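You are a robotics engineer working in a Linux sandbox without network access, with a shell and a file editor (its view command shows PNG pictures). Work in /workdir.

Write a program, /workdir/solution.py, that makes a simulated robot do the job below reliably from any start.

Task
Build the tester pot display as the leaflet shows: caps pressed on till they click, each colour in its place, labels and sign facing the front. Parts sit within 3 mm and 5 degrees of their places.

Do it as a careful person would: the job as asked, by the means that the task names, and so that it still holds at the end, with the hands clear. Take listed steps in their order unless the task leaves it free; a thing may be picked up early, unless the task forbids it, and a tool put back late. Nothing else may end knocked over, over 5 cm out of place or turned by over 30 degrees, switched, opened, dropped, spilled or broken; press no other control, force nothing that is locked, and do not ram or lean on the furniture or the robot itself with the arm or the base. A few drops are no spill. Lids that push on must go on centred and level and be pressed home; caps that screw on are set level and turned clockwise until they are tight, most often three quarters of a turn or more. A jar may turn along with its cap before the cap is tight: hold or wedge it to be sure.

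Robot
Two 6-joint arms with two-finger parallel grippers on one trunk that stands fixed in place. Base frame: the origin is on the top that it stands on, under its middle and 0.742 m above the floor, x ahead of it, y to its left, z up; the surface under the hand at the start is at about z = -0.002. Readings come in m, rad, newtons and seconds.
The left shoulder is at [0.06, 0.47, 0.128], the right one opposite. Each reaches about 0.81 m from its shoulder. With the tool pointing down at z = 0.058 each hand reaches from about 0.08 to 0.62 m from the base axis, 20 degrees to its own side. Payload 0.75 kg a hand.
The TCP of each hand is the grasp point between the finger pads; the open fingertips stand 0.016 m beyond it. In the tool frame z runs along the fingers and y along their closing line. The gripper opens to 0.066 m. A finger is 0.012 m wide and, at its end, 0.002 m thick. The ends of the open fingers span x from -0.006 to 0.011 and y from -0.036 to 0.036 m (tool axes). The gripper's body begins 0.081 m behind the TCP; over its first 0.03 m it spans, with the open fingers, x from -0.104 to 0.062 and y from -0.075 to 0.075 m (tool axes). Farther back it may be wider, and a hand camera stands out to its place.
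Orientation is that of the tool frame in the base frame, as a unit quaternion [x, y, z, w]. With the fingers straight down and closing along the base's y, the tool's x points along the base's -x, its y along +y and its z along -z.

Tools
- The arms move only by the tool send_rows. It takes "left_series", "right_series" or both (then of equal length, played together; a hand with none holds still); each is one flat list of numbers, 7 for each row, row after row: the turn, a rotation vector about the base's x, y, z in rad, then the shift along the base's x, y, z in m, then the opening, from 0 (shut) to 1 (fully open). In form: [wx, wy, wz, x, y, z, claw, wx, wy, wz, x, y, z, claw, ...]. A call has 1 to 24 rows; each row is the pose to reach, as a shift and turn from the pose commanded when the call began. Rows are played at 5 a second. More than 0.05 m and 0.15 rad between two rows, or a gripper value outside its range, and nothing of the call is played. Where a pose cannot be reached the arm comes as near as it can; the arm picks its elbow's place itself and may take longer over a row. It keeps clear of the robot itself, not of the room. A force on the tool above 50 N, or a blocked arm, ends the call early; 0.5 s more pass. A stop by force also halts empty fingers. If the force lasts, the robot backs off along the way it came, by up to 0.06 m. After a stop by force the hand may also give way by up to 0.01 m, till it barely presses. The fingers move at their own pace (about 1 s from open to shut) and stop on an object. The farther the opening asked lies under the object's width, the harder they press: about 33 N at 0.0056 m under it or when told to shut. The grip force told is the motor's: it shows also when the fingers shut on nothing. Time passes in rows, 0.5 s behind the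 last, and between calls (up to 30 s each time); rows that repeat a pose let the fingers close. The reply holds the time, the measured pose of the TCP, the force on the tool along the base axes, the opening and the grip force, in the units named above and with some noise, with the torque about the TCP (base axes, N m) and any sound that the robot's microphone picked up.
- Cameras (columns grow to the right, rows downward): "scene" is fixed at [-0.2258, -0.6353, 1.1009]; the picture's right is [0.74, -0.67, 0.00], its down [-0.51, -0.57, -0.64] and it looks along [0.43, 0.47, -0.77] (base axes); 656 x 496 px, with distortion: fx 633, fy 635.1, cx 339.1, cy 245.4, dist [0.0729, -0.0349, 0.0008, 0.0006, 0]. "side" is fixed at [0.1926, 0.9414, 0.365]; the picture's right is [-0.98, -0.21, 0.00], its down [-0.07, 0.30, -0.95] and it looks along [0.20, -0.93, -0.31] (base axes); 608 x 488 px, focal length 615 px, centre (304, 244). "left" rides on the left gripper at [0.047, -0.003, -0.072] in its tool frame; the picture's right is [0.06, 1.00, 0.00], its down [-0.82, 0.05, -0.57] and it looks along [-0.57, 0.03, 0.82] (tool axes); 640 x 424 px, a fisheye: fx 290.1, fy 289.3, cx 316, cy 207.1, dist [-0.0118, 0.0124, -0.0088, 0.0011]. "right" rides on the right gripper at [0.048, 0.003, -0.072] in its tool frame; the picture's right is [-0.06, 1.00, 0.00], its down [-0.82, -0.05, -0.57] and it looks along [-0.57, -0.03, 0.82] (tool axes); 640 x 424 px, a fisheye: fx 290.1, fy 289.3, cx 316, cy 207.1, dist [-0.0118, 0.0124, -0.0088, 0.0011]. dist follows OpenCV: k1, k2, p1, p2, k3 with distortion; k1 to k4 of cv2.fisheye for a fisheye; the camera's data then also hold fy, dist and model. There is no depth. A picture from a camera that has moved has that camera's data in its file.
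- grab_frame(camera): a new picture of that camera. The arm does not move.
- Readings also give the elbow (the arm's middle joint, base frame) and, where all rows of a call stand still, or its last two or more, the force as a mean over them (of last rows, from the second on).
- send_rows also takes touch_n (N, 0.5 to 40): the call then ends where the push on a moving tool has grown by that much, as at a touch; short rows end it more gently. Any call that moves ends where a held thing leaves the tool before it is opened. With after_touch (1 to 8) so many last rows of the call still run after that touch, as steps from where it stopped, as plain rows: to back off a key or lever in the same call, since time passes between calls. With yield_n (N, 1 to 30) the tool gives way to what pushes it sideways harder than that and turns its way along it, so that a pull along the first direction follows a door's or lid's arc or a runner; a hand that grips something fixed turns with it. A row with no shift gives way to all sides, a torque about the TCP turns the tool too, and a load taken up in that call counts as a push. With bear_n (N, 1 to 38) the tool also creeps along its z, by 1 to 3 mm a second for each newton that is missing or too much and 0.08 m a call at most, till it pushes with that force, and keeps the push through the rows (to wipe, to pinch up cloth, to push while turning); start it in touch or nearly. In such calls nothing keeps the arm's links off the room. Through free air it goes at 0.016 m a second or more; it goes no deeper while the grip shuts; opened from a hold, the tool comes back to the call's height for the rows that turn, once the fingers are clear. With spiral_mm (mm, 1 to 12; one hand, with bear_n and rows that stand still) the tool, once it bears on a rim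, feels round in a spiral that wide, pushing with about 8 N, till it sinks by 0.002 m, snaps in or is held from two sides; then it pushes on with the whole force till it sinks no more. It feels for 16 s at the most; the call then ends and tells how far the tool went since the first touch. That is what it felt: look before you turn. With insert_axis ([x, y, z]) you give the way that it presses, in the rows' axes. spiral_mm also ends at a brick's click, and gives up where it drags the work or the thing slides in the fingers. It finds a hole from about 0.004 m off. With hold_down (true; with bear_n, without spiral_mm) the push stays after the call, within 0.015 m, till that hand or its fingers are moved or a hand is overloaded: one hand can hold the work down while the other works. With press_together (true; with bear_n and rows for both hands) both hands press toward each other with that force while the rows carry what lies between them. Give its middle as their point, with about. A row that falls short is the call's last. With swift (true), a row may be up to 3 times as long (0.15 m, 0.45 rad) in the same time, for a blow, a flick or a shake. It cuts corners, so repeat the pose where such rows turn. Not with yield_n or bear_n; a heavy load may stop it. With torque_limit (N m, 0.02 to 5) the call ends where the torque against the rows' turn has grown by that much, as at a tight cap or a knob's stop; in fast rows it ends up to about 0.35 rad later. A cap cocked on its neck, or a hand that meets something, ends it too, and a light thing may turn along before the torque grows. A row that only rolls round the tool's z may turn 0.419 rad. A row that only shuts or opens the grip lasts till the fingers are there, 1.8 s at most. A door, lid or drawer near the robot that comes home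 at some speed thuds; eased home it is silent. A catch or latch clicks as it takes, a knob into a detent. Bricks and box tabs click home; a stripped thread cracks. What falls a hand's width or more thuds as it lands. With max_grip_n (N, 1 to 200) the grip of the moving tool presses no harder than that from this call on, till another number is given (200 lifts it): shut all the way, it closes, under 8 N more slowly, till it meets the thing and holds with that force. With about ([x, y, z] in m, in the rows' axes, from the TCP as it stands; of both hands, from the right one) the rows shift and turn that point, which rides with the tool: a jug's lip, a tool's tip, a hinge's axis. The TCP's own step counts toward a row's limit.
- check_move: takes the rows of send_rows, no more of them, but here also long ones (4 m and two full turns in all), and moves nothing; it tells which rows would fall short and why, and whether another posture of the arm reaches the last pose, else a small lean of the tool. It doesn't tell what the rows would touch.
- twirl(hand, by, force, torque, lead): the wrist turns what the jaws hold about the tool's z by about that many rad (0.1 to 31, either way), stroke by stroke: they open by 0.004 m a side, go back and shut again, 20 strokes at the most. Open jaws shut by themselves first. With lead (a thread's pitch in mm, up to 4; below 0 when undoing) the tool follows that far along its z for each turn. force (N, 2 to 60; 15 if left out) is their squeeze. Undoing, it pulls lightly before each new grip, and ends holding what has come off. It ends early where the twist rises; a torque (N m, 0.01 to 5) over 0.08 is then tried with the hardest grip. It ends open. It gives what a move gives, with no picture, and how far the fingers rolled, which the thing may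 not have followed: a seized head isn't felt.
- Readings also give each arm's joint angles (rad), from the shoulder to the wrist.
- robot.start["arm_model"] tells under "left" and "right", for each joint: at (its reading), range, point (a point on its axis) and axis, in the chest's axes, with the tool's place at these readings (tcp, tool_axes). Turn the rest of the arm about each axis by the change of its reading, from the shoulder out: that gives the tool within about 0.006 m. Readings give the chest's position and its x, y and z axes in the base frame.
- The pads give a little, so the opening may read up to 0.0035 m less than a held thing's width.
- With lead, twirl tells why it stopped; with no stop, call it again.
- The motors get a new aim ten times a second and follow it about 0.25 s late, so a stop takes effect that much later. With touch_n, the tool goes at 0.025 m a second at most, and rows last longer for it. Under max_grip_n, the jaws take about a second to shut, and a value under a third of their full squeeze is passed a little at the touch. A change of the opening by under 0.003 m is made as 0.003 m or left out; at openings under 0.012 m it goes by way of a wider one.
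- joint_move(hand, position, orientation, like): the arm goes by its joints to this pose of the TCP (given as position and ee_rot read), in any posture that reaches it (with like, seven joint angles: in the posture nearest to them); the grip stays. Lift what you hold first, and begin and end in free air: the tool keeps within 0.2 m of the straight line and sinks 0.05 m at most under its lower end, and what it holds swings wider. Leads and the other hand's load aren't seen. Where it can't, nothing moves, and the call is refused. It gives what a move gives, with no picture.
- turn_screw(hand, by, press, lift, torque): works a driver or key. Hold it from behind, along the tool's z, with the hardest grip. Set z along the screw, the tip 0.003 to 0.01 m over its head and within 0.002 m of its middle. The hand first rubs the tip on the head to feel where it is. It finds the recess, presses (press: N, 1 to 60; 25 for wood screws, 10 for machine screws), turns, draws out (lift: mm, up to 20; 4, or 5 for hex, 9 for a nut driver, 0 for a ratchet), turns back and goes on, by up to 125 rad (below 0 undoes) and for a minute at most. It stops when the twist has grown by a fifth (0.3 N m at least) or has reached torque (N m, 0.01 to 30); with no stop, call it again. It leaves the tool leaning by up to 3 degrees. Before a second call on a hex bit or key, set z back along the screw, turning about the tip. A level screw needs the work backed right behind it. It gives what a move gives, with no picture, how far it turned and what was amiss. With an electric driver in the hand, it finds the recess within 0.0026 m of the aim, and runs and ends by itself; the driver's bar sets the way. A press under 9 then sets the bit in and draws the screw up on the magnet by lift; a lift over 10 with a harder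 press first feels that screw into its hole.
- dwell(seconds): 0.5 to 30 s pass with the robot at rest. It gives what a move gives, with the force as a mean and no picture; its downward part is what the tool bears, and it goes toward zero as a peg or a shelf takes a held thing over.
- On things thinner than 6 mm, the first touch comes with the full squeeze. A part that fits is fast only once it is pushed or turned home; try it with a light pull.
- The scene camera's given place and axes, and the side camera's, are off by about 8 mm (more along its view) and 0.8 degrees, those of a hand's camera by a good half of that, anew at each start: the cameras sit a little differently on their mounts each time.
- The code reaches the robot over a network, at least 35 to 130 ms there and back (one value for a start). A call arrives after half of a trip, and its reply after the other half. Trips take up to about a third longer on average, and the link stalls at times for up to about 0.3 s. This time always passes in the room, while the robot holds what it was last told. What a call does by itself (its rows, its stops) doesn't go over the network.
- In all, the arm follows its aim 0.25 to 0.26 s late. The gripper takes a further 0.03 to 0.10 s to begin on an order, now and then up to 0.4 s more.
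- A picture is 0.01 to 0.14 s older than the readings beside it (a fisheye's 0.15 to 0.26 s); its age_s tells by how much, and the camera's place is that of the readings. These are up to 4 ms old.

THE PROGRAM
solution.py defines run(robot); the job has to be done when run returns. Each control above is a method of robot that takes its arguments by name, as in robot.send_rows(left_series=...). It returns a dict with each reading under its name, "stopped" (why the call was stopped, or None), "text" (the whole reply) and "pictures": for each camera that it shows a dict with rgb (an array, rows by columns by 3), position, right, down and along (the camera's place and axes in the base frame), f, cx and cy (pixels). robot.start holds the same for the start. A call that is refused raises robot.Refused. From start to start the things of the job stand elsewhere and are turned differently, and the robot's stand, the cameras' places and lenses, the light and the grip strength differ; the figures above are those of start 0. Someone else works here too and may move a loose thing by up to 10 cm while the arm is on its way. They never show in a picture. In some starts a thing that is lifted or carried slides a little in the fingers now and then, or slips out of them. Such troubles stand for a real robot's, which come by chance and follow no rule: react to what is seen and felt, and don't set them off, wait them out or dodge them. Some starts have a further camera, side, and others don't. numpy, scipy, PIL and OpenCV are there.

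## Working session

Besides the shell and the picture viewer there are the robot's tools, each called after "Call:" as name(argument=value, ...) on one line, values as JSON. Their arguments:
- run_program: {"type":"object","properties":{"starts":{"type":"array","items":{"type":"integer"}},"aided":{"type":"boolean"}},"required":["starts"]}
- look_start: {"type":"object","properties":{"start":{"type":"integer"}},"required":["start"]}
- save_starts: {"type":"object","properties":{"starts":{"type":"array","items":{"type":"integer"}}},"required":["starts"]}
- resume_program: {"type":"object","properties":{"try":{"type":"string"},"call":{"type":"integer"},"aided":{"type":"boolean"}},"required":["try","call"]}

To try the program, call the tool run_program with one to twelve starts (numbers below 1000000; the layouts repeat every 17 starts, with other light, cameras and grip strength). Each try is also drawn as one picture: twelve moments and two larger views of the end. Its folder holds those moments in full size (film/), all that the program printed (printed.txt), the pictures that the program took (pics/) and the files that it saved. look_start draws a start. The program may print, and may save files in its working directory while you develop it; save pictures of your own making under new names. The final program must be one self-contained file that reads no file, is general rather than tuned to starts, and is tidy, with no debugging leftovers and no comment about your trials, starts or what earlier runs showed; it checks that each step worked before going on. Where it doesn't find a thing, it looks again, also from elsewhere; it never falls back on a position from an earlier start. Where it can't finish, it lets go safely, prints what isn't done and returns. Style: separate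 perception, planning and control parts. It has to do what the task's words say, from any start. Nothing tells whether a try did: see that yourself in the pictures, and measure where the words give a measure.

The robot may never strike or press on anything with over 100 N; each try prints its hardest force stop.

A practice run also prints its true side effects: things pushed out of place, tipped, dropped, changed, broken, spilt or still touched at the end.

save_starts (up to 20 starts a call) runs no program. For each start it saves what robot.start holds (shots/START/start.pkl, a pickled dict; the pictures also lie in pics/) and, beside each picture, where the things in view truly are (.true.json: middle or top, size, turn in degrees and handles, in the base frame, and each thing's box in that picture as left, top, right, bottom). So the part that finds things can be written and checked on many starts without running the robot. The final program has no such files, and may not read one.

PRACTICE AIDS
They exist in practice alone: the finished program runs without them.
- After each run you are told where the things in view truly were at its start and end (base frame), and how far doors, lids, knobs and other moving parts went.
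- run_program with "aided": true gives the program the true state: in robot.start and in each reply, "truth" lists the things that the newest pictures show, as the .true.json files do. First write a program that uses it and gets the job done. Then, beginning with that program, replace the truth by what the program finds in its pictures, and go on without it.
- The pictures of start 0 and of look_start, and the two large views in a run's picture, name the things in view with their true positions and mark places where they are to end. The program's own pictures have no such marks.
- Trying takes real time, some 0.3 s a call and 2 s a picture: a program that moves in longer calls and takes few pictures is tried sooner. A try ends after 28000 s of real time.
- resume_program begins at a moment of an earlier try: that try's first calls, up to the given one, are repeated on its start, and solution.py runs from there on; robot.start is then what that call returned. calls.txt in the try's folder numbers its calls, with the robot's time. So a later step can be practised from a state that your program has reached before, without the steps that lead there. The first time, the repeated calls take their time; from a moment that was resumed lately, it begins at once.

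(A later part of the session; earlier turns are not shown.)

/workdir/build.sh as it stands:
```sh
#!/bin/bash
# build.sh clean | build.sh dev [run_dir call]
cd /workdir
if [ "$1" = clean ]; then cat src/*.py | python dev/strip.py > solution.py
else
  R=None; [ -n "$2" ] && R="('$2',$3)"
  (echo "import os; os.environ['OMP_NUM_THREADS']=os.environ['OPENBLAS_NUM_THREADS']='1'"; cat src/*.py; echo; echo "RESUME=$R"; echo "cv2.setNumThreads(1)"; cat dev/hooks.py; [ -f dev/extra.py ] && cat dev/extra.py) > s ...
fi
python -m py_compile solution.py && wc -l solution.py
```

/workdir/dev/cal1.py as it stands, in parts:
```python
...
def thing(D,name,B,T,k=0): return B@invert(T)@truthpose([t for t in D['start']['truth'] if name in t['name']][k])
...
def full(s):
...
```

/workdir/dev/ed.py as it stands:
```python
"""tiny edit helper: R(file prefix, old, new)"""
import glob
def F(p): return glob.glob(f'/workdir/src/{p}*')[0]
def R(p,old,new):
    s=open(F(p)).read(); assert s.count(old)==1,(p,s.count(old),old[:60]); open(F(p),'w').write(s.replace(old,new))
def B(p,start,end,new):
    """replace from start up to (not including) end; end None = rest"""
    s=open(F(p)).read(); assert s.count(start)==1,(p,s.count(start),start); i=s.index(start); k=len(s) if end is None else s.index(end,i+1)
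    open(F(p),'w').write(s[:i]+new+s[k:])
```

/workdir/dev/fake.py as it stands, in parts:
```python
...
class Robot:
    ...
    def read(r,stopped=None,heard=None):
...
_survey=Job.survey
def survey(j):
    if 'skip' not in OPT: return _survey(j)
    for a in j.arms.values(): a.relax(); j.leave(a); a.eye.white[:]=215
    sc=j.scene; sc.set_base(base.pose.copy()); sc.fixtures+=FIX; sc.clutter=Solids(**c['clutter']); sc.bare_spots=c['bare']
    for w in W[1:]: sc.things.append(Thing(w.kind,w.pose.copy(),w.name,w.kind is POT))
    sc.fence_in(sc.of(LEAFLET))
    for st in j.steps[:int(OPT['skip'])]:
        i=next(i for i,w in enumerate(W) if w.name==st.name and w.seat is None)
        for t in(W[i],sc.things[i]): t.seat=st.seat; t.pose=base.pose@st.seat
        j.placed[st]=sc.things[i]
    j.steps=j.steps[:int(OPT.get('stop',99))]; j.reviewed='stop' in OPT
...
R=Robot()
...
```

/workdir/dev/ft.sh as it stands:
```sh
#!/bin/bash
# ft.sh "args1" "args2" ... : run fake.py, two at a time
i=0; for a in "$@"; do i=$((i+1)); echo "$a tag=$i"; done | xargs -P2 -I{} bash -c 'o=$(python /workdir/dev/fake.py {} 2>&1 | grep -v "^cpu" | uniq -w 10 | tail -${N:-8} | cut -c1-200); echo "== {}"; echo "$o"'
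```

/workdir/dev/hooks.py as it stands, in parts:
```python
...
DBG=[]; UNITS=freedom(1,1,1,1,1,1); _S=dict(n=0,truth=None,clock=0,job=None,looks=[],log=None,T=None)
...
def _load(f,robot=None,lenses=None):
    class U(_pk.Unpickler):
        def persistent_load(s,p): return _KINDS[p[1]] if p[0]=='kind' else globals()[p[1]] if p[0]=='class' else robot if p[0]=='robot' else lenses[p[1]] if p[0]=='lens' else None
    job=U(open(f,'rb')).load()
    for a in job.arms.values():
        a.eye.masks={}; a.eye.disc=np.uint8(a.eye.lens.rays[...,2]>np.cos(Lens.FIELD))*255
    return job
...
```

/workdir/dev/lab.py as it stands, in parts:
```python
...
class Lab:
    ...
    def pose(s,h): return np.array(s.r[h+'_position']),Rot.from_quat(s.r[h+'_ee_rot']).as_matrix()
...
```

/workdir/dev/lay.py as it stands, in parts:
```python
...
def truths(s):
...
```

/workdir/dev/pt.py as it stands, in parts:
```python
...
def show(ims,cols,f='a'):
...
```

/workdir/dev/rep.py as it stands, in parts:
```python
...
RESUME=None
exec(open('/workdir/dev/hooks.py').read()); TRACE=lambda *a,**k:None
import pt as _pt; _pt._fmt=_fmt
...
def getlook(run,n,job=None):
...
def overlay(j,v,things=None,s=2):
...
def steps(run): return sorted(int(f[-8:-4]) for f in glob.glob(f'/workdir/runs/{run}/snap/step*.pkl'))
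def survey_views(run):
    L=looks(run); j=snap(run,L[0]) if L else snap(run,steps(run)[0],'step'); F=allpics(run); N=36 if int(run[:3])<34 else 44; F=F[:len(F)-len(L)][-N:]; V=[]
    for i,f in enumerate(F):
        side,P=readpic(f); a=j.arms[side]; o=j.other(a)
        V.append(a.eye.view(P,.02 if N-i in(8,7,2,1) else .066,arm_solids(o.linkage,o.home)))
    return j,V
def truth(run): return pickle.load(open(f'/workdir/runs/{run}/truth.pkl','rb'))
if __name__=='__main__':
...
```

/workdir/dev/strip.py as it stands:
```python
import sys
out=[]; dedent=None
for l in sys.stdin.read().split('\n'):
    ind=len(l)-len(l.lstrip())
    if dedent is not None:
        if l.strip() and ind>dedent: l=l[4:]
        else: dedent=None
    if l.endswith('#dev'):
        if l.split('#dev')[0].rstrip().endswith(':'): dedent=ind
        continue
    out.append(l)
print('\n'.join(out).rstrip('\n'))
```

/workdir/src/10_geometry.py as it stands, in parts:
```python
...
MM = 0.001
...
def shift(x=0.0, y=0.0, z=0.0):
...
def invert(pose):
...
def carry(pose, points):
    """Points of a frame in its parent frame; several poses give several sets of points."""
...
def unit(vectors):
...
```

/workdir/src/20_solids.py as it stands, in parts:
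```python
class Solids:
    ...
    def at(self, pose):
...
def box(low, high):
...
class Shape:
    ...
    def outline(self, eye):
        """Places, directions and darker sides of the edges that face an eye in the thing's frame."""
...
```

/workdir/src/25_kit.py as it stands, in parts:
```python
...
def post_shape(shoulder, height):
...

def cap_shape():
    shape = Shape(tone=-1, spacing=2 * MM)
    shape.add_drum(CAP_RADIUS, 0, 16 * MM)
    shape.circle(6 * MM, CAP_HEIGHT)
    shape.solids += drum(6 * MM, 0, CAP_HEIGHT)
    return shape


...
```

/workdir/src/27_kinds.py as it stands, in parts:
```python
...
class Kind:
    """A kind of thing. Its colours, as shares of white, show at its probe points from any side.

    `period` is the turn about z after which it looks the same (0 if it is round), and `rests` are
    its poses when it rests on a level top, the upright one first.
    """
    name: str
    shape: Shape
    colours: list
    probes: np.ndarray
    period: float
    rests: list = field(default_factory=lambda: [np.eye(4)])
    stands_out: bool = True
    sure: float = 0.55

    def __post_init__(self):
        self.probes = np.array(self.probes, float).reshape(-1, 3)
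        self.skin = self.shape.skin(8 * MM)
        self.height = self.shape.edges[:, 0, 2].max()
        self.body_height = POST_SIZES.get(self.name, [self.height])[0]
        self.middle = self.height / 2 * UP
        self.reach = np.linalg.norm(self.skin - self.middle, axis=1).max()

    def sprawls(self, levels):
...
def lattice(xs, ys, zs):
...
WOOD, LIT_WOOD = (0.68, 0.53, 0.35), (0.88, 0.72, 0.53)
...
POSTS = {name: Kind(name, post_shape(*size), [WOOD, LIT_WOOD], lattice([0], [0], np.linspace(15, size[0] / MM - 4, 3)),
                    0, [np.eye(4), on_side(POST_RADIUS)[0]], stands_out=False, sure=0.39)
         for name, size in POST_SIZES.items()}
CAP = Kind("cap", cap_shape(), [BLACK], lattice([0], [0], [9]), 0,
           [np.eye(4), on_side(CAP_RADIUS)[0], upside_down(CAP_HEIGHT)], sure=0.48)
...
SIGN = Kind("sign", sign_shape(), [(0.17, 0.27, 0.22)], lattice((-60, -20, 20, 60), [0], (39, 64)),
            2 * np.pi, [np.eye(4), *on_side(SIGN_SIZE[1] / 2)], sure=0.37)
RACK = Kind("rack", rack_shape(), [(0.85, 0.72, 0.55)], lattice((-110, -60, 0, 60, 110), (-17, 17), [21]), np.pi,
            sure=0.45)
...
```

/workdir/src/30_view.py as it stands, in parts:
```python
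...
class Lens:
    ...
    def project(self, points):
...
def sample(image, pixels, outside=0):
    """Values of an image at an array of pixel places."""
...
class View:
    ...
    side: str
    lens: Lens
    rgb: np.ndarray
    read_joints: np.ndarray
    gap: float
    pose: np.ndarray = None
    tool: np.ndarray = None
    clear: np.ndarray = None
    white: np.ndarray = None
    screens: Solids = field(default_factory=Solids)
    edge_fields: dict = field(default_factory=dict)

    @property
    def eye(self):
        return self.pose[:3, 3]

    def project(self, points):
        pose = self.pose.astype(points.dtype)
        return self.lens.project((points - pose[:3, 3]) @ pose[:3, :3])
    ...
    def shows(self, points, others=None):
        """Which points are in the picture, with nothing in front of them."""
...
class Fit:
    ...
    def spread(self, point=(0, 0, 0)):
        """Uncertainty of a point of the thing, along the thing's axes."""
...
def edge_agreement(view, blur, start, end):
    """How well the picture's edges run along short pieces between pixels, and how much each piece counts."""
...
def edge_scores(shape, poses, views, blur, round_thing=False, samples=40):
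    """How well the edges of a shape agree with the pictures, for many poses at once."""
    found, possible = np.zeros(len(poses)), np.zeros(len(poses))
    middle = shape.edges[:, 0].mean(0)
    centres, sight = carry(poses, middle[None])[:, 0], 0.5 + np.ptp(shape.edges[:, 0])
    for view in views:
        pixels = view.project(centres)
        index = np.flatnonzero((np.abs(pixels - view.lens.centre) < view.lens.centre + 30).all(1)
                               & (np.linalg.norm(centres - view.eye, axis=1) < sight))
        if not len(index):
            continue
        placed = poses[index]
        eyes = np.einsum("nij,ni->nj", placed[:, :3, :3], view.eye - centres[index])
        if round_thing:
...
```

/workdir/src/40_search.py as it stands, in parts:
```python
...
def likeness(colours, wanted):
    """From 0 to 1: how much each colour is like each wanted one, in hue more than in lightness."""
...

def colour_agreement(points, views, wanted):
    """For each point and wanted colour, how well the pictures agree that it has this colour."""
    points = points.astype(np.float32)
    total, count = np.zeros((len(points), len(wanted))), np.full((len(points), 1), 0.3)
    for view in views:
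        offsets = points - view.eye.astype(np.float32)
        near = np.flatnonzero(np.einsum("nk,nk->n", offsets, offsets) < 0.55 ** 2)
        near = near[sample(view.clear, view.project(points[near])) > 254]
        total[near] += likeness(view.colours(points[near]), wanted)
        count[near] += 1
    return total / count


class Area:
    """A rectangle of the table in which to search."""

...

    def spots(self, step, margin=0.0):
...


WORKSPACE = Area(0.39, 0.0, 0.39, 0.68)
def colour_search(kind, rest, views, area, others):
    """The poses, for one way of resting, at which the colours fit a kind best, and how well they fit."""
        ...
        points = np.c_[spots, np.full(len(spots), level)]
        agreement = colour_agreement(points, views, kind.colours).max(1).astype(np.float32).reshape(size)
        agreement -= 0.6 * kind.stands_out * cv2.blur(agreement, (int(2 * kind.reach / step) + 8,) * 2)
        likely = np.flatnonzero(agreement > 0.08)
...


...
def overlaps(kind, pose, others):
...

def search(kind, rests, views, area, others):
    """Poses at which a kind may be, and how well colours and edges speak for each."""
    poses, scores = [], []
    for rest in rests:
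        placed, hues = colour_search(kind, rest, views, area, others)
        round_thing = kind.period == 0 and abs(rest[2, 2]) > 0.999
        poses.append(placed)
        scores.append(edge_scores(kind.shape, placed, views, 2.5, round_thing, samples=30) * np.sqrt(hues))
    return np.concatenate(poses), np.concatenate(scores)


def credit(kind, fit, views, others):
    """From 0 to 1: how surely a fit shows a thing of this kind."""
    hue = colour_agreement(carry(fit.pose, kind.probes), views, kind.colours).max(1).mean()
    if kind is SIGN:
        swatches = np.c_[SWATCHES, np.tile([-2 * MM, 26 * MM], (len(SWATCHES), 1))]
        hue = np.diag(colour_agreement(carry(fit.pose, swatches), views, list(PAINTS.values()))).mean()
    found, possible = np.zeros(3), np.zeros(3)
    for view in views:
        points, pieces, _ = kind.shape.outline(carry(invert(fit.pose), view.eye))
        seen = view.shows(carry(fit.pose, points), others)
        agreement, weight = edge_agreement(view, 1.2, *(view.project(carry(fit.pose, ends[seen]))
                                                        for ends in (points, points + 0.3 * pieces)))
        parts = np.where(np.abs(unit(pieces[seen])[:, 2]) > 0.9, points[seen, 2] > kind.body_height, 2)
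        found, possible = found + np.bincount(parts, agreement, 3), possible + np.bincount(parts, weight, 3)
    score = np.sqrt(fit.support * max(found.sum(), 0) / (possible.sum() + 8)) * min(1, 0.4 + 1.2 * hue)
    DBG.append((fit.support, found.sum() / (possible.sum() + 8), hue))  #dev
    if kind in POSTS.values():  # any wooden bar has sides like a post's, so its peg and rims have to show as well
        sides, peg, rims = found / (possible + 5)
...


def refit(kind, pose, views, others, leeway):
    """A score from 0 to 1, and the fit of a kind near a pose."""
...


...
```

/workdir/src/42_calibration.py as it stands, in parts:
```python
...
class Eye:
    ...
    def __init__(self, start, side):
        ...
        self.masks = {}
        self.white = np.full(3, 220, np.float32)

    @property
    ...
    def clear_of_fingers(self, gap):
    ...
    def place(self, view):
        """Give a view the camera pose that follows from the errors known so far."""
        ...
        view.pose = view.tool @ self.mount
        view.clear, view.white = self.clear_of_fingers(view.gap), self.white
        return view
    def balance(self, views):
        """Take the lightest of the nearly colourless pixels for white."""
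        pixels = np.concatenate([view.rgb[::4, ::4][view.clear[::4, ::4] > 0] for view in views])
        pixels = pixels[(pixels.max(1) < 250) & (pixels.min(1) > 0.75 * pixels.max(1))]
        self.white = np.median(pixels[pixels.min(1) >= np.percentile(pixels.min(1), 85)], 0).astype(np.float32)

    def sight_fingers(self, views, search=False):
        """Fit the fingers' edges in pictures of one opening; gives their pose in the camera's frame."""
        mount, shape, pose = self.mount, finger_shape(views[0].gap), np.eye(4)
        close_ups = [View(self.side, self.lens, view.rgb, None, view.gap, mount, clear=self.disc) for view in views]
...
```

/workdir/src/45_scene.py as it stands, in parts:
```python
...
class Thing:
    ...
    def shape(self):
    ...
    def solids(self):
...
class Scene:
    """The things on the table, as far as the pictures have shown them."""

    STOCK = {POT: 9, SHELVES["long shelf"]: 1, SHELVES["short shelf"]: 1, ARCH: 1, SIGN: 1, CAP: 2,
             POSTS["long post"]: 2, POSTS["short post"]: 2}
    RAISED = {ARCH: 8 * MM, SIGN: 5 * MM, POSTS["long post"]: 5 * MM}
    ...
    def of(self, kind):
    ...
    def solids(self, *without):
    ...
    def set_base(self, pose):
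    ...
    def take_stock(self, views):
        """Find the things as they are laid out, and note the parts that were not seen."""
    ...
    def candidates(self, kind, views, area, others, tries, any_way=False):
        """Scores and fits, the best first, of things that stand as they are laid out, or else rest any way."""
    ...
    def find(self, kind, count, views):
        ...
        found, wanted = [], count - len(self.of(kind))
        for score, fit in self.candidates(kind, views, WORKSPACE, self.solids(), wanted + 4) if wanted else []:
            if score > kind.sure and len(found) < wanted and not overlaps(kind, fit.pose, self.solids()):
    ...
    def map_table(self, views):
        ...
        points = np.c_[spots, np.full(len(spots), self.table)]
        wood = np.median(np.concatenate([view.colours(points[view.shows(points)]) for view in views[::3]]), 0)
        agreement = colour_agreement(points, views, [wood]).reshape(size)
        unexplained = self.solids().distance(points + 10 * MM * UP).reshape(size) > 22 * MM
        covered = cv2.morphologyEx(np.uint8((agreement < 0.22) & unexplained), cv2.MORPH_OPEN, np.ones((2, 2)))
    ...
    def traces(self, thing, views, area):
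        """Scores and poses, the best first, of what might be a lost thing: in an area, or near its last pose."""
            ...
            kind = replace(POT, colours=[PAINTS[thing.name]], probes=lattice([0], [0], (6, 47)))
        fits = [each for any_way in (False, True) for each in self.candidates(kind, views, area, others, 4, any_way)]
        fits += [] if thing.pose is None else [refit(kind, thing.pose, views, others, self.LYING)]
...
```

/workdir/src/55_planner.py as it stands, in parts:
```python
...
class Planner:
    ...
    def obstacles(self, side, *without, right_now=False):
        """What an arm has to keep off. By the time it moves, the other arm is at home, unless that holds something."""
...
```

```bash
cd /workdir/dev && python - <<'E'
from ed import *
B('40','def colour_agreement(','class Area','''def colour_agreement(points, views, wanted, shun_table=False):
    """For each point and wanted colour, how well the pictures agree that it has this colour."""
    points = points.astype(np.float32)
    total, count = np.zeros((len(points), len(wanted))), np.full((len(points), 1), 0.3)
    for view in views:
        offsets = points - view.eye.astype(np.float32)
        near = np.flatnonzero(np.einsum("nk,nk->n", offsets, offsets) < 0.55 ** 2)
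        near = near[sample(view.clear, view.project(points[near])) > 254]
        colours = view.colours(points[near])
        agreement = likeness(colours, wanted)
        if shun_table:
            agreement *= 1 - 0.8 * np.exp((unit(colours + 0.03) @ unit(view.table + 0.03) - 1) / 0.025 ** 2)[:, None]
        total[near] += agreement
        count[near] += 1
    return total / count


''')
R('40','''        agreement = colour_agreement(points, views, kind.colours).max(1).astype(np.float32).reshape(size)
''','''        agreement = np.float32(colour_agreement(points, views, kind.colours, not kind.stands_out).max(1).reshape(size))
''')
R('30','''    white: np.ndarray = None
''','''    white: np.ndarray = None
    table: np.ndarray = None
''')
R('42','''        self.white = np.full(3, 220, np.float32)
''','''        self.white, self.table = np.full(3, 220, np.float32), np.array(WOOD)
''')
R('42','''view.clear, view.white = self.clear_of_fingers(view.gap), self.white''','''view.clear, view.white, view.table = self.clear_of_fingers(view.gap), self.white, self.table''')
R('42','''        """Take the lightest of the nearly colourless pixels for white."""''','''        """Take the lightest of the nearly colourless pixels for white, and note the table's colour."""''')
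R('42','''85)], 0).astype(np.float32)
''','''85)], 0).astype(np.float32)
        points = lattice(range(120, 520, 15), range(-560, 560, 15), [0])
        pixels = np.concatenate([sample(view.rgb, view.project(points[view.shows(points)])) for view in views])
        self.table = np.median(pixels, 0) / self.white
''')
R('45','''        wood = np.median(np.concatenate([view.colours(points[view.shows(points)]) for view in views[::3]]), 0)
        agreement = colour_agreement(points, views, [wood]).reshape(size)
''','''        agreement = colour_agreement(points, views, [np.mean([view.table for view in views], 0)]).reshape(size)
''')
s=open('rep.py').read()
s=s.replace("    return j,V\n","    for a in j.arms.values():\n        a.eye.balance([v for v in V if v.side==a.side]); [a.eye.place(v) for v in V if v.side==a.side]\n    return j,V\n")
open('rep.py','w').write(s)
s=open('hooks.py').read()
s=s.replace("        a.eye.masks={};","        a.eye.__dict__.setdefault('table',np.array([.75,.62,.47])); a.eye.masks={};")
open('hooks.py','w').write(s)
s=open('fake.py').read()
s=s.replace("a.eye.white[:]=215","a.eye.white[:]=215; a.eye.table=np.array([.82,.62,.52])")
open('fake.py','w').write(s)
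E
cat > det3.py <<'E'
"""stock on the saved survey data: posts only vs truth"""
from cal1 import *
import pt; pt._fmt=str
for s in map(int,sys.argv[1:]):
    D,eyes,V,S0,T=full(s); B=S0.base.pose; S=Scene(); S.set_base(B); t0=time.time(); S.take_stock(V); t1=time.time(); out=[]
    U=[carry(B@invert(T),u['centre']) for u in D['start']['truth'] if 'post' in u['name']]
    for t in S.things:
        if 'post' in t.name: out.append('%s%.2f/%.0f'%(t.name[0],refit(t.kind,t.pose,V,S.solids(t),S.STANDING)[0],min(np.linalg.norm(u-t.middle) for u in U)*1e3))
    for t in S.lost:
        out.append('LOST '+t.name+' '+' '.join('%.2f/%.0f'%(sc,min(np.linalg.norm(u-carry(p,t.kind.middle)) for u in U)*1e3) for sc,p in S.traces(t,V,WORKSPACE)[:4]))
    print(s,'%.0fs %.0fs'%(t1-t0,time.time()-t1),*out,flush=True)
E
(OMP_NUM_THREADS=1 python det3.py 0 2 4 6 8 10 12 14 16 & OMP_NUM_THREADS=1 python det3.py 1 3 5 7 9 11 13 15; wait) 2>&1 | sort -n
```

```text
0 19s 0s l0.51/1 l0.46/1 s0.61/2 s0.49/1
1 19s 0s l0.49/2 l0.47/2 s0.48/2 s0.41/2
2 21s 0s l0.59/3 l0.54/3 s0.61/1 s0.50/4
3 21s 0s l0.50/2 l0.48/3 s0.52/3 s0.45/2
4 24s 87s l0.45/2 s0.52/2 LOST long post 0.08/9 0.06/33 0.06/42 0.05/872 LOST short post 0.06/38 0.05/45 0.05/24 0.05/852
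5 21s 0s l0.55/3 l0.55/2 s0.51/1 s0.50/2
6 21s 7s l0.50/1 l0.46/0 s0.53/1 s0.52/1 LOST cap 0.61/49 0.61/49 0.56/48 0.56/48
7 22s 0s l0.46/2 l0.43/2 s0.57/2 s0.52/1
8 21s 0s l0.50/4 l0.47/4 s0.52/3 s0.44/5
9 21s 39s l0.48/2 l0.48/3 s0.49/4 LOST short post 0.06/99 0.06/108 0.06/37 0.06/113
10 19s 0s l0.51/1 l0.45/2 s0.55/2 s0.53/1
11 21s 0s l0.51/2 l0.50/1 s0.53/2 s0.53/1
12 19s 38s l0.51/1 l0.48/1 s0.49/1 LOST short post 0.08/1016 0.08/1017 0.07/1018 0.07/165
13 20s 0s l0.55/3 l0.55/2 s0.58/4 s0.56/2
14 20s 38s l0.57/2 l0.46/1 s0.44/1 LOST short post 0.22/16 0.20/3 0.17/3 0.14/116
15 20s 0s l0.56/1 l0.54/0 s0.59/1 s0.58/1
16 21s 35s l0.51/3 l0.44/2 s0.46/3 LOST short post 0.37/2 0.08/922 0.07/923 0.07/925
```

```bash
cd /workdir/dev && python - <<'E'
from ed import *
B('40','def search(','def credit(','''def search(kind, rests, views, area, others):
    """Poses at which a kind may be, and how well colours and edges speak for each."""
    poses, scores = [], []
    for rest in rests:
        placed, hues = colour_search(kind, rest, views, area, others)
        round_thing = kind.period == 0 and abs(rest[2, 2]) > 0.999
        edges = edge_scores(kind.shape, placed, views, 2.5, round_thing, samples=30)
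        best = np.argsort(-edges * np.sqrt(hues))[:2000]
        for detail in kind.details:
            edges[best] = np.minimum(edges[best], 0.05 + 2 * edge_scores(detail, placed[best], views, 2.5, round_thing))
        poses.append(placed[best])
        scores.append(edges[best] * np.sqrt(hues[best]))
    return np.concatenate(poses), np.concatenate(scores)


def edge_share(shape, pose, views, others):
    """How well the pictures' edges run along those of a shape."""
    found = possible = 0
    for view in views:
        points, pieces, _ = shape.outline(carry(invert(pose), view.eye))
        seen = view.shows(carry(pose, points), others)
        agreement, weight = edge_agreement(view, 1.2, *(view.project(carry(pose, ends[seen]))
                                                        for ends in (points, points + 0.3 * pieces)))
        found, possible = found + agreement.sum(), possible + weight.sum()
    return max(found, 0) / (possible + 8)


''')
B('40','    found, possible = np.zeros(3), np.zeros(3)','def refit(','''    share, *details = (edge_share(shape, fit.pose, views, others) for shape in (kind.shape, *kind.details))
    DBG.append((fit.support, share, hue, *details))  #dev
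    completeness = min([1] + [0.2 + 2.6 * detail / max(share, 0.1) for detail in details])
    return np.sqrt(fit.support * share) * min(1, 0.4 + 1.2 * hue) * completeness


''')
R('25','''def cap_shape():''','''def post_details(shoulder, height):
    """Any wooden bar has sides like a post's; only a post has the peg and the rims as well."""
    peg, rims = post_shape(shoulder, height), post_shape(shoulder, height)
    peg.edges, peg.flanks, rims.flanks = peg.edges[:0], peg.flanks[peg.flanks[:, 2] > shoulder], rims.flanks[:0]
    return peg, rims


def cap_shape():''')
R('27','''    sure: float = 0.55
''','''    sure: float = 0.55
    details: tuple = ()
''')
R('27','stands_out=False, sure=0.39)','stands_out=False, sure=0.39, details=post_details(*size))')
R('27','''its poses when it rests on a level top, the upright one first.''','''its poses when it rests on a level top, the upright one first. A fit that scores over `sure`
    shows such a thing, and for that each of its `details` has to show too.''')
R('30','''    middle = shape.edges[:, 0].mean(0)
    centres, sight = carry(poses, middle[None])[:, 0], 0.5 + np.ptp(shape.edges[:, 0])
''','''    spread = np.r_[shape.edges[:, 0], shape.flanks[:, :3]]
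    middle = spread.mean(0)
    centres, sight = carry(poses, middle[None])[:, 0], 0.5 + np.ptp(spread)
''')
R('45','wanted + 4)','wanted + 7)')
R('45','others, 4, any_way)','others, 6, any_way)')
E
(OMP_NUM_THREADS=1 python det3.py 12 4 6 2 10  & OMP_NUM_THREADS=1 python det3.py 1 3 9 14 16 8; wait) 2>&1 | sort -n
```

```text
1 23s 0s l0.49/2 l0.47/2 s0.48/2 s0.41/2
2 23s 0s l0.59/3 l0.54/3 s0.61/1 s0.50/4
3 22s 0s l0.50/2 l0.48/3 s0.52/3 s0.45/2
4 25s 90s l0.49/2 s0.52/2 LOST long post 0.25/33 0.24/32 0.19/32 0.09/3 LOST short post 0.22/22 0.19/27 0.14/195 0.08/94
6 22s 7s l0.50/1 l0.46/0 s0.53/1 s0.52/1 LOST cap 0.61/49 0.61/49 0.56/48 0.56/48
8 22s 0s l0.50/4 l0.47/4 s0.52/3 s0.44/5
9 22s 39s l0.48/2 l0.48/3 s0.49/4 LOST short post 0.27/801 0.21/891 0.21/767 0.19/100
10 22s 0s l0.51/1 l0.45/2 s0.55/2 s0.53/1
12 21s 40s l0.51/1 l0.48/1 s0.49/1 LOST short post 0.63/2 0.11/19 0.09/1028 0.06/583
14 24s 41s l0.57/2 l0.54/1 s0.48/1 LOST short post 0.28/21 0.24/62 0.19/8 0.16/18
16 22s 47s l0.51/3 l0.44/2 s0.46/3 LOST short post 0.37/2 0.23/814 0.22/898 0.20/881
```

```bash
cd /workdir/dev && python - <<'E'
from ed import *
R('55','''        hiding = self.scene.solids(*without) + busy
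''','''        hiding = self.scene.solids(*without) + busy
        unseen = box([0, -1, -1], [1, 1, max((thing.kind.height for thing in self.scene.lost), default=-0.1)])
''')
R('55','''self.obstacles(side) + busy.at(shift(z=-45 * MM))''','''self.obstacles(side) + unseen + busy.at(shift(z=-45 * MM))''')
E
cat > t5.py <<'E'
from cal1 import *
D,eyes,V,S0,T=full(6); S=Scene(); S.set_base(S0.base.pose); S.take_stock(V)
print([t.middle for t in S0.of(CAP)],[t.middle for t in S.of(CAP)])
o=S.solids(*S.of(CAP),*S.of(RACK),*[t for t in S.things if 'post' in t.name])
for sc,f in S.candidates(CAP,V,WORKSPACE,o,9): print('%.2f'%sc,f.pose[:3,3]*1000,overlaps(CAP,f.pose,o))
P,sc=colour_search(CAP,shift(z=S.table),V,WORKSPACE,o)
for t in S0.of(CAP): d=np.linalg.norm(P[:,:2,3]-t.pose[:2,3],axis=1); print(d.min(),d.argmin(),sc[d.argmin()],sc[-1],len(sc))
print(np.unique(np.round(P[:,:2,3]/.1),axis=0,return_counts=True))
E
python t5.py
```

```text
[array([ 0.49, -0.17,  0.  ]), array([ 0.46, -0.28,  0.  ])] [array([ 0.49, -0.17,  0.  ])]
0.64 [ 485.72 -167.21   -6.  ] False
0.44 [ 464.62 -280.19   -5.5 ] False
0.27 [ 241.01 -547.83   -7.24] False
0.25 [ 247.72 -658.88   -7.64] False
0.24 [ 245.53 -636.51   -5.68] False
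0.21 [ 258.73 -544.26   -5.56] False
0.20 [ 239.76 -568.47   -6.19] False
0.19 [ 230.37 -447.78   -6.32] False
0.15 [ 252.52 -439.     -5.15] False
0.0013651396389712774 134 0.5859341025352478 0.22362342476844788 2000
0.0013258910138470314 79 0.6038321852684021 0.22362342476844788 2000
(array([[ 0., -6.],
       [ 0., -4.],
       [ 0.,  4.],
       [-0.,  6.],
       [ 1., -6.],
       [ 1., -4.],
       [ 1.,  4.],
       [ 2., -7.],
       [ 2., -6.],
       [ 2., -5.],
       [ 2., -4.],
       [ 2.,  4.],
       [ 2.,  5.],
       [ 2.,  6.],
       [ 3., -7.],
       [ 3., -6.],
       [ 3., -5.],
       [ 3., -4.],
       [ 3.,  2.],
       [ 3.,  6.],
       [ 4., -6.],
       [ 4.,  2.],
       [ 4.,  3.],
       [ 4.,  6.],
       [ 4.,  7.],
       [ 5., -3.],
       [ 5., -2.],
       [ 6., -4.],
       [ 6., -3.],
       [ 6.,  3.],
       [ 6.,  4.],
       [ 6.,  5.]]), array([ 72,   1,  36,  28,  70,  35, 146,  57, 249, 282, 119,  44,  20,  15,  49, 149, 144,  21,   4,  23,   9,   9,   2,   1,   2,  34,  39,   8,   2,   5,  59, 266]))
```

```bash
cd /workdir/dev && python - <<'E'
from ed import *
R('45','''ARCH: 1, SIGN: 1, CAP: 2,
             POSTS["long post"]: 2, POSTS["short post"]: 2}''','''ARCH: 1, SIGN: 1, POSTS["long post"]: 2,
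             CAP: 2, POSTS["short post"]: 2}''')
s=open('fake.py').read()
s=s.replace("    if 'skip' not in OPT: return _survey(j)","    if 'skip' not in OPT: j.steps=j.steps[:int(OPT.get('stop',99))]; j.reviewed='stop' in OPT; return _survey(j)")
open('fake.py','w').write(s)
E
cd .. && ./build.sh dev && cd dev && time N=8 ./ft.sh "12 stop=6" "14 stop=1" "14 skip=17" "13 skip=17"; grep -h "traces\|stock" ../runs/fake1/trace.txt ../runs/fake2/trace.txt | cut -c1-160
```

```text
2779 solution.py
== 14 stop=1 tag=2
                        ~~~~~~~~~~~~~~~~~^^^^^^^^^^^^^^^^^^^^^^^^^^^^^^^^^^^^^^^^^^^^^^^^^^^^^^^^^^^^^^^^^
  File "/workdir/solution.py", line 1171, in calibrate_on_base
    finger_fits.append((side, eye.sight_fingers(group[::len(group) // 6 + 1])))
                              ~~~~~~~~~~~~~~~~~^^^^^^^^^^^^^^^^^^^^^^^^^^^^^^
  File "/workdir/solution.py", line 1091, in sight_fingers
    mount, shape, pose = self.mount, finger_shape(views[0].gap), np.eye(4)
                                                  ~~~~~^^^
IndexError: list index out of range
== 12 stop=6 tag=1
The display is built.
t 575 calls 451 seated 6/19 labels [-0.0  0.4 -0.2  0.2] held []
== 13 skip=17 tag=4
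The display is built.
t 158 calls 128 seated 19/19 labels [0.0 0.0 0.0 0.0 0.0 0.0 0.0 0.0 0.0] held []
== 14 skip=17 tag=3
Setback: the sign is not where it was.
Not done: sign.
t 597 calls 441 seated 18/19 labels [0.0 0.0 0.0 0.0 0.0 0.0 0.0 0.0 0.0] held []
201 283s stock ['short post'] []
201 283s   traces short post 0.54 [268.4 -408.2 6.0] 72 0.15 [453.3 188.0 2.2] 5 0.14 [396.0 -415.9 16.7] 2
215 304s   traces short post 0.63 [268.6 -407.7 5.8] 72 0.62 [268.7 -407.7 5.7] 72 0.17 [325.5 -395.4 33.4] 93
real	3m42.975s
user	5m31.024s
sys	0m7.163s
grep: ../runs/fake2/trace.txt: No such file or directory
```

```bash
cd /workdir/dev && awk '/STEP sign/{n++} n==1' ../runs/fake3/trace.txt | head -50 | cut -c1-170
```

```text
63 75s STEP sign right 3.1   tilt 11
67 81s   track sign score 0.29 (0.62 0.52 0.10) moved [-1.7 -6.8 -0.0 0.0 -0.0 -1.1]
71 84s   track sign score 0.18 (0.35 0.34 0.09) moved [-3.8 -2.6 0.0 0.0 -0.0 -1.0]
74 89s SETBACK the sign is not where it was
76 90s snapshot cpu 6
88 104s   traces sign 0.23 [642.7 -445.4 12.1] 15 0.17 [650.7 -445.2 -0.1] 5 0.17 [640.4 -464.9 -0.2] 2
101 121s   traces sign 0.23 [643.1 -443.7 10.4] 12 0.16 [638.2 -472.9 14.4] 3 0.16 [638.5 -451.7 16.7] 1
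113 134s   traces sign 0.19 [648.6 -459.4 68.6] 173 0.16 [644.3 -443.4 -1.2] 5 0.15 [639.7 -441.5 0.5] 6
126 150s   traces sign 0.21 [288.9 -119.7 117.9] 91 0.14 [651.2 -405.3 -1.7] 2 0.13 [313.6 -188.9 119.7] 91
139 168s   traces sign 0.21 [354.4 -256.6 116.7] 2 0.20 [354.0 -259.1 186.8] 179 0.11 [393.4 -277.8 118.5] 2
155 195s   traces sign 0.14 [376.4 -200.6 113.6] 6 0.13 [377.4 -195.3 115.1] 3 0.09 [350.3 -183.7 117.3] 8
167 213s   traces sign 0.12 [375.6 -196.1 113.6] 12 0.10 [349.0 -333.1 28.8] 99 0.09 [343.5 -261.5 -5.2] 1
180 229s   traces sign 0.10 [358.8 -203.8 115.8] 4 0.06 [385.9 -183.2 115.6] 9
195 251s   traces sign
207 266s   traces sign
219 283s   traces sign
232 300s   traces sign
232 300s   traces sign 0.40 [641.9 -449.3 -0.7] 6 0.20 [651.2 -450.6 67.7] 172 0.17 [637.3 -450.0 0.3] 7
247 324s   traces sign 0.18 [633.5 -434.2 14.2] 2 0.13 [648.6 -403.1 -3.6] 8 0.11 [628.0 -464.1 13.4] 18
247 324s SETBACK the sign was not found
249 326s snapshot cpu 104
261 339s   traces sign 0.26 [638.1 -451.4 1.5] 2 0.23 [705.4 -448.8 7.6] 81 0.18 [639.9 -448.7 15.9] 2
273 353s   traces sign 0.23 [640.0 -450.1 -0.1] 2 0.19 [638.3 -460.9 17.8] 2 0.18 [639.8 -451.5 15.7] 0
285 366s   traces sign 0.20 [639.5 -451.5 16.8] 0 0.16 [639.2 -459.9 16.3] 1 0.15 [639.7 -451.5 87.0] 180
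297 382s   traces sign 0.17 [645.2 -503.7 -1.2] 1 0.16 [705.6 -454.5 20.6] 91 0.13 [640.4 -489.3 -1.3] 6
312 407s   traces sign 0.15 [668.8 -401.0 -4.0] 4 0.14 [639.4 -418.7 0.6] 4 0.14 [662.6 -402.6 -3.7] 2
327 432s   traces sign 0.12 [344.2 -260.6 -5.3] 1 0.09 [359.6 -224.9 70.1] 91 0.09 [392.5 -318.7 11.7] 85
344 462s   traces sign 0.18 [356.0 -194.8 116.6] 5 0.15 [360.7 -192.5 186.3] 176 0.14 [373.2 -187.1 115.1] 4
356 480s   traces sign 0.11 [357.9 -254.9 -6.5] 0 0.10 [344.2 -262.2 -8.2] 19 0.10 [391.4 -319.3 14.7] 88
369 496s   traces sign 0.10 [314.2 -135.9 17.8] 1 0.08 [213.6 -178.6 17.4] 4 0.05 [374.7 -174.0 117.0] 8
384 518s   traces sign
396 533s   traces sign
408 550s   traces sign
421 567s   traces sign
421 567s   traces sign 0.37 [640.7 -449.5 -0.0] 5 0.16 [640.6 -459.7 -0.1] 4 0.15 [634.2 -463.7 1.5] 3
436 591s   traces sign 0.28 [642.9 -450.0 1.0] 5 0.21 [630.6 -438.3 18.1] 1 0.19 [637.7 -444.3 10.8] 14
436 591s SETBACK the sign was not found
438 593s snapshot cpu 212
```

```bash
cd /workdir/dev && python rep.py fake3 o 67 71 80 84; python - <<'E'
from lay import truths
for s in (4,11,14,2): print([ (t['name'],t['centre'],t['yaw']) for t in truths(s) if 'sign' in t['name']])
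E
cp ../view/a.png ../view/b.png; ls ../shots/14/pics
```

```text
[('sign arch', [0.471, 0.179, 0.044], -84.0), ('header sign', [0.674, -0.42, 0.036], -101.0)]
[('sign arch', [0.518, 0.181, 0.039], -94.0), ('header sign', [0.577, -0.462, 0.031], -107.0)]
[('sign arch', [0.473, 0.164, 0.042], -84.0), ('header sign', [0.648, -0.45, 0.034], -94.0)]
[('sign arch', [0.5, 0.155, 0.044], -97.0), ('header sign', [0.536, -0.446, 0.036], -63.0)]
000_left.json
000_left.png
000_left.true.json
000_right.json
000_right.png
000_right.true.json
000_scene.json
000_scene.png
000_scene.true.json
000_side.json
000_side.png
000_side.true.json
```

View /workdir/view/b.png

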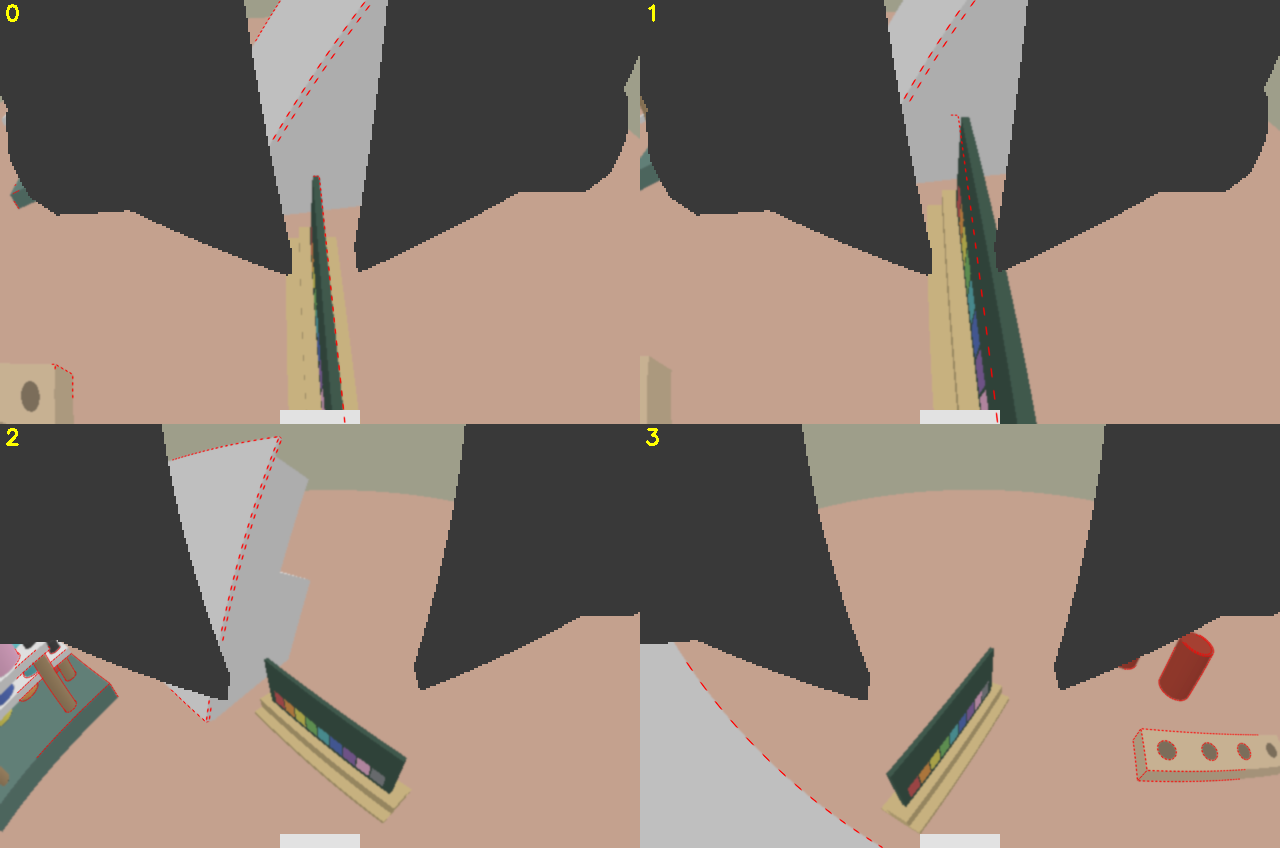

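View /workdir/shots/14/pics/000_scene.png

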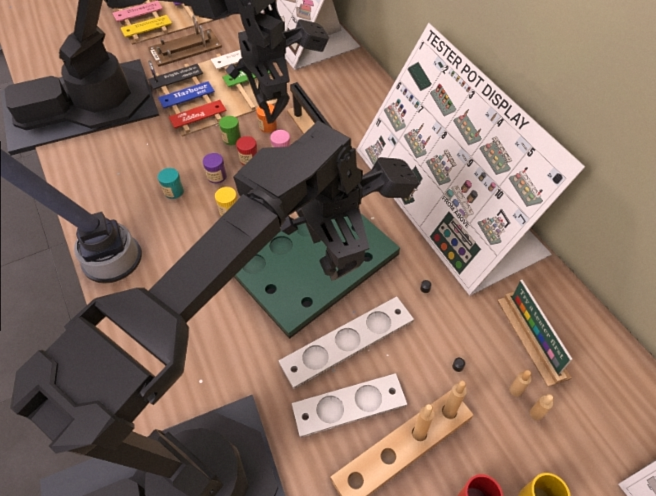

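```bash
cd /workdir/dev && for r in 033_start6 033_start7 033_start9 033_start10 032_start0 032_start2 032_start3; do grep "track sign" ../runs/$r/trace.txt | sed "s/^/$r /" | cut -c1-130; done; python - <<'E'
from rep import *
import re
ims=[]
for r in ('033_start6','033_start9'):
    for l in [l for l in open(f'/workdir/runs/{r}/trace.txt') if 'track sign' in l][:2]:
        j,a,v=getlook(r,int(l.split()[0])); ims.append(overlay(j,v,j.scene.of(SIGN),2)[::-1,::-1][250:,440:840].copy())
show(ims,4)
E
```

```text
033_start6 1106 1341s   track sign score 0.16 (0.42 0.32 0.02) moved [1.2 3.5 -0.0 2.4 1.0 2.4]
033_start6 1110 1345s   track sign score 0.23 (0.64 0.45 0.03) moved [-2.5 1.7 -0.2 -0.6 -0.5 -2.6]
033_start7 943 1203s   track sign score 0.19 (0.61 0.38 0.00) moved [-1.4 3.3 0.6 -0.1 0.6 0.5]
033_start7 947 1207s   track sign score 0.26 (0.75 0.50 0.02) moved [0.9 -0.1 0.0 -0.0 -0.1 -0.1]
033_start9 1217 1673s   track sign score 0.29 (0.79 0.64 0.01) moved [2.4 3.7 -0.0 -0.0 -0.1 -0.3]
033_start9 1221 1678s   track sign score 0.26 (0.70 0.55 0.01) moved [0.7 -0.1 -0.0 -0.0 0.1 -0.0]
033_start10 874 1131s   track sign score 0.32 (0.90 0.60 0.02) moved [-2.0 3.6 -0.0 -0.1 -0.0 0.3]
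033_start10 878 1136s   track sign score 0.29 (0.84 0.58 0.02) moved [4.0 -0.0 0.0 0.0 -0.0 -0.1]
032_start0 1060 1308s   track sign score 0.35 (0.87 0.60 0.07) moved [-0.6 -1.1 0.2 -0.8 0.7 0.5]
032_start0 1064 1311s   track sign score 0.25 (0.72 0.50 0.01) moved [0.1 -0.4 -0.0 -0.2 -0.1 0.2]
032_start2 1016 1297s   track sign score 0.20 (0.48 0.29 0.12) moved [-2.8 -2.3 0.1 -0.1 -0.1 2.4]
032_start2 1020 1301s   track sign score 0.31 (0.85 0.55 0.05) moved [-5.3 -1.2 0.1 0.0 -0.1 -2.5]
032_start3 929 1286s   track sign score 0.18 (0.55 0.36 0.00) moved [-4.7 3.5 -0.1 0.1 -0.4 -0.1]
032_start3 933 1290s   track sign score 0.27 (0.80 0.54 0.01) moved [4.2 -0.1 0.0 -0.1 -0.3 0.0]
```

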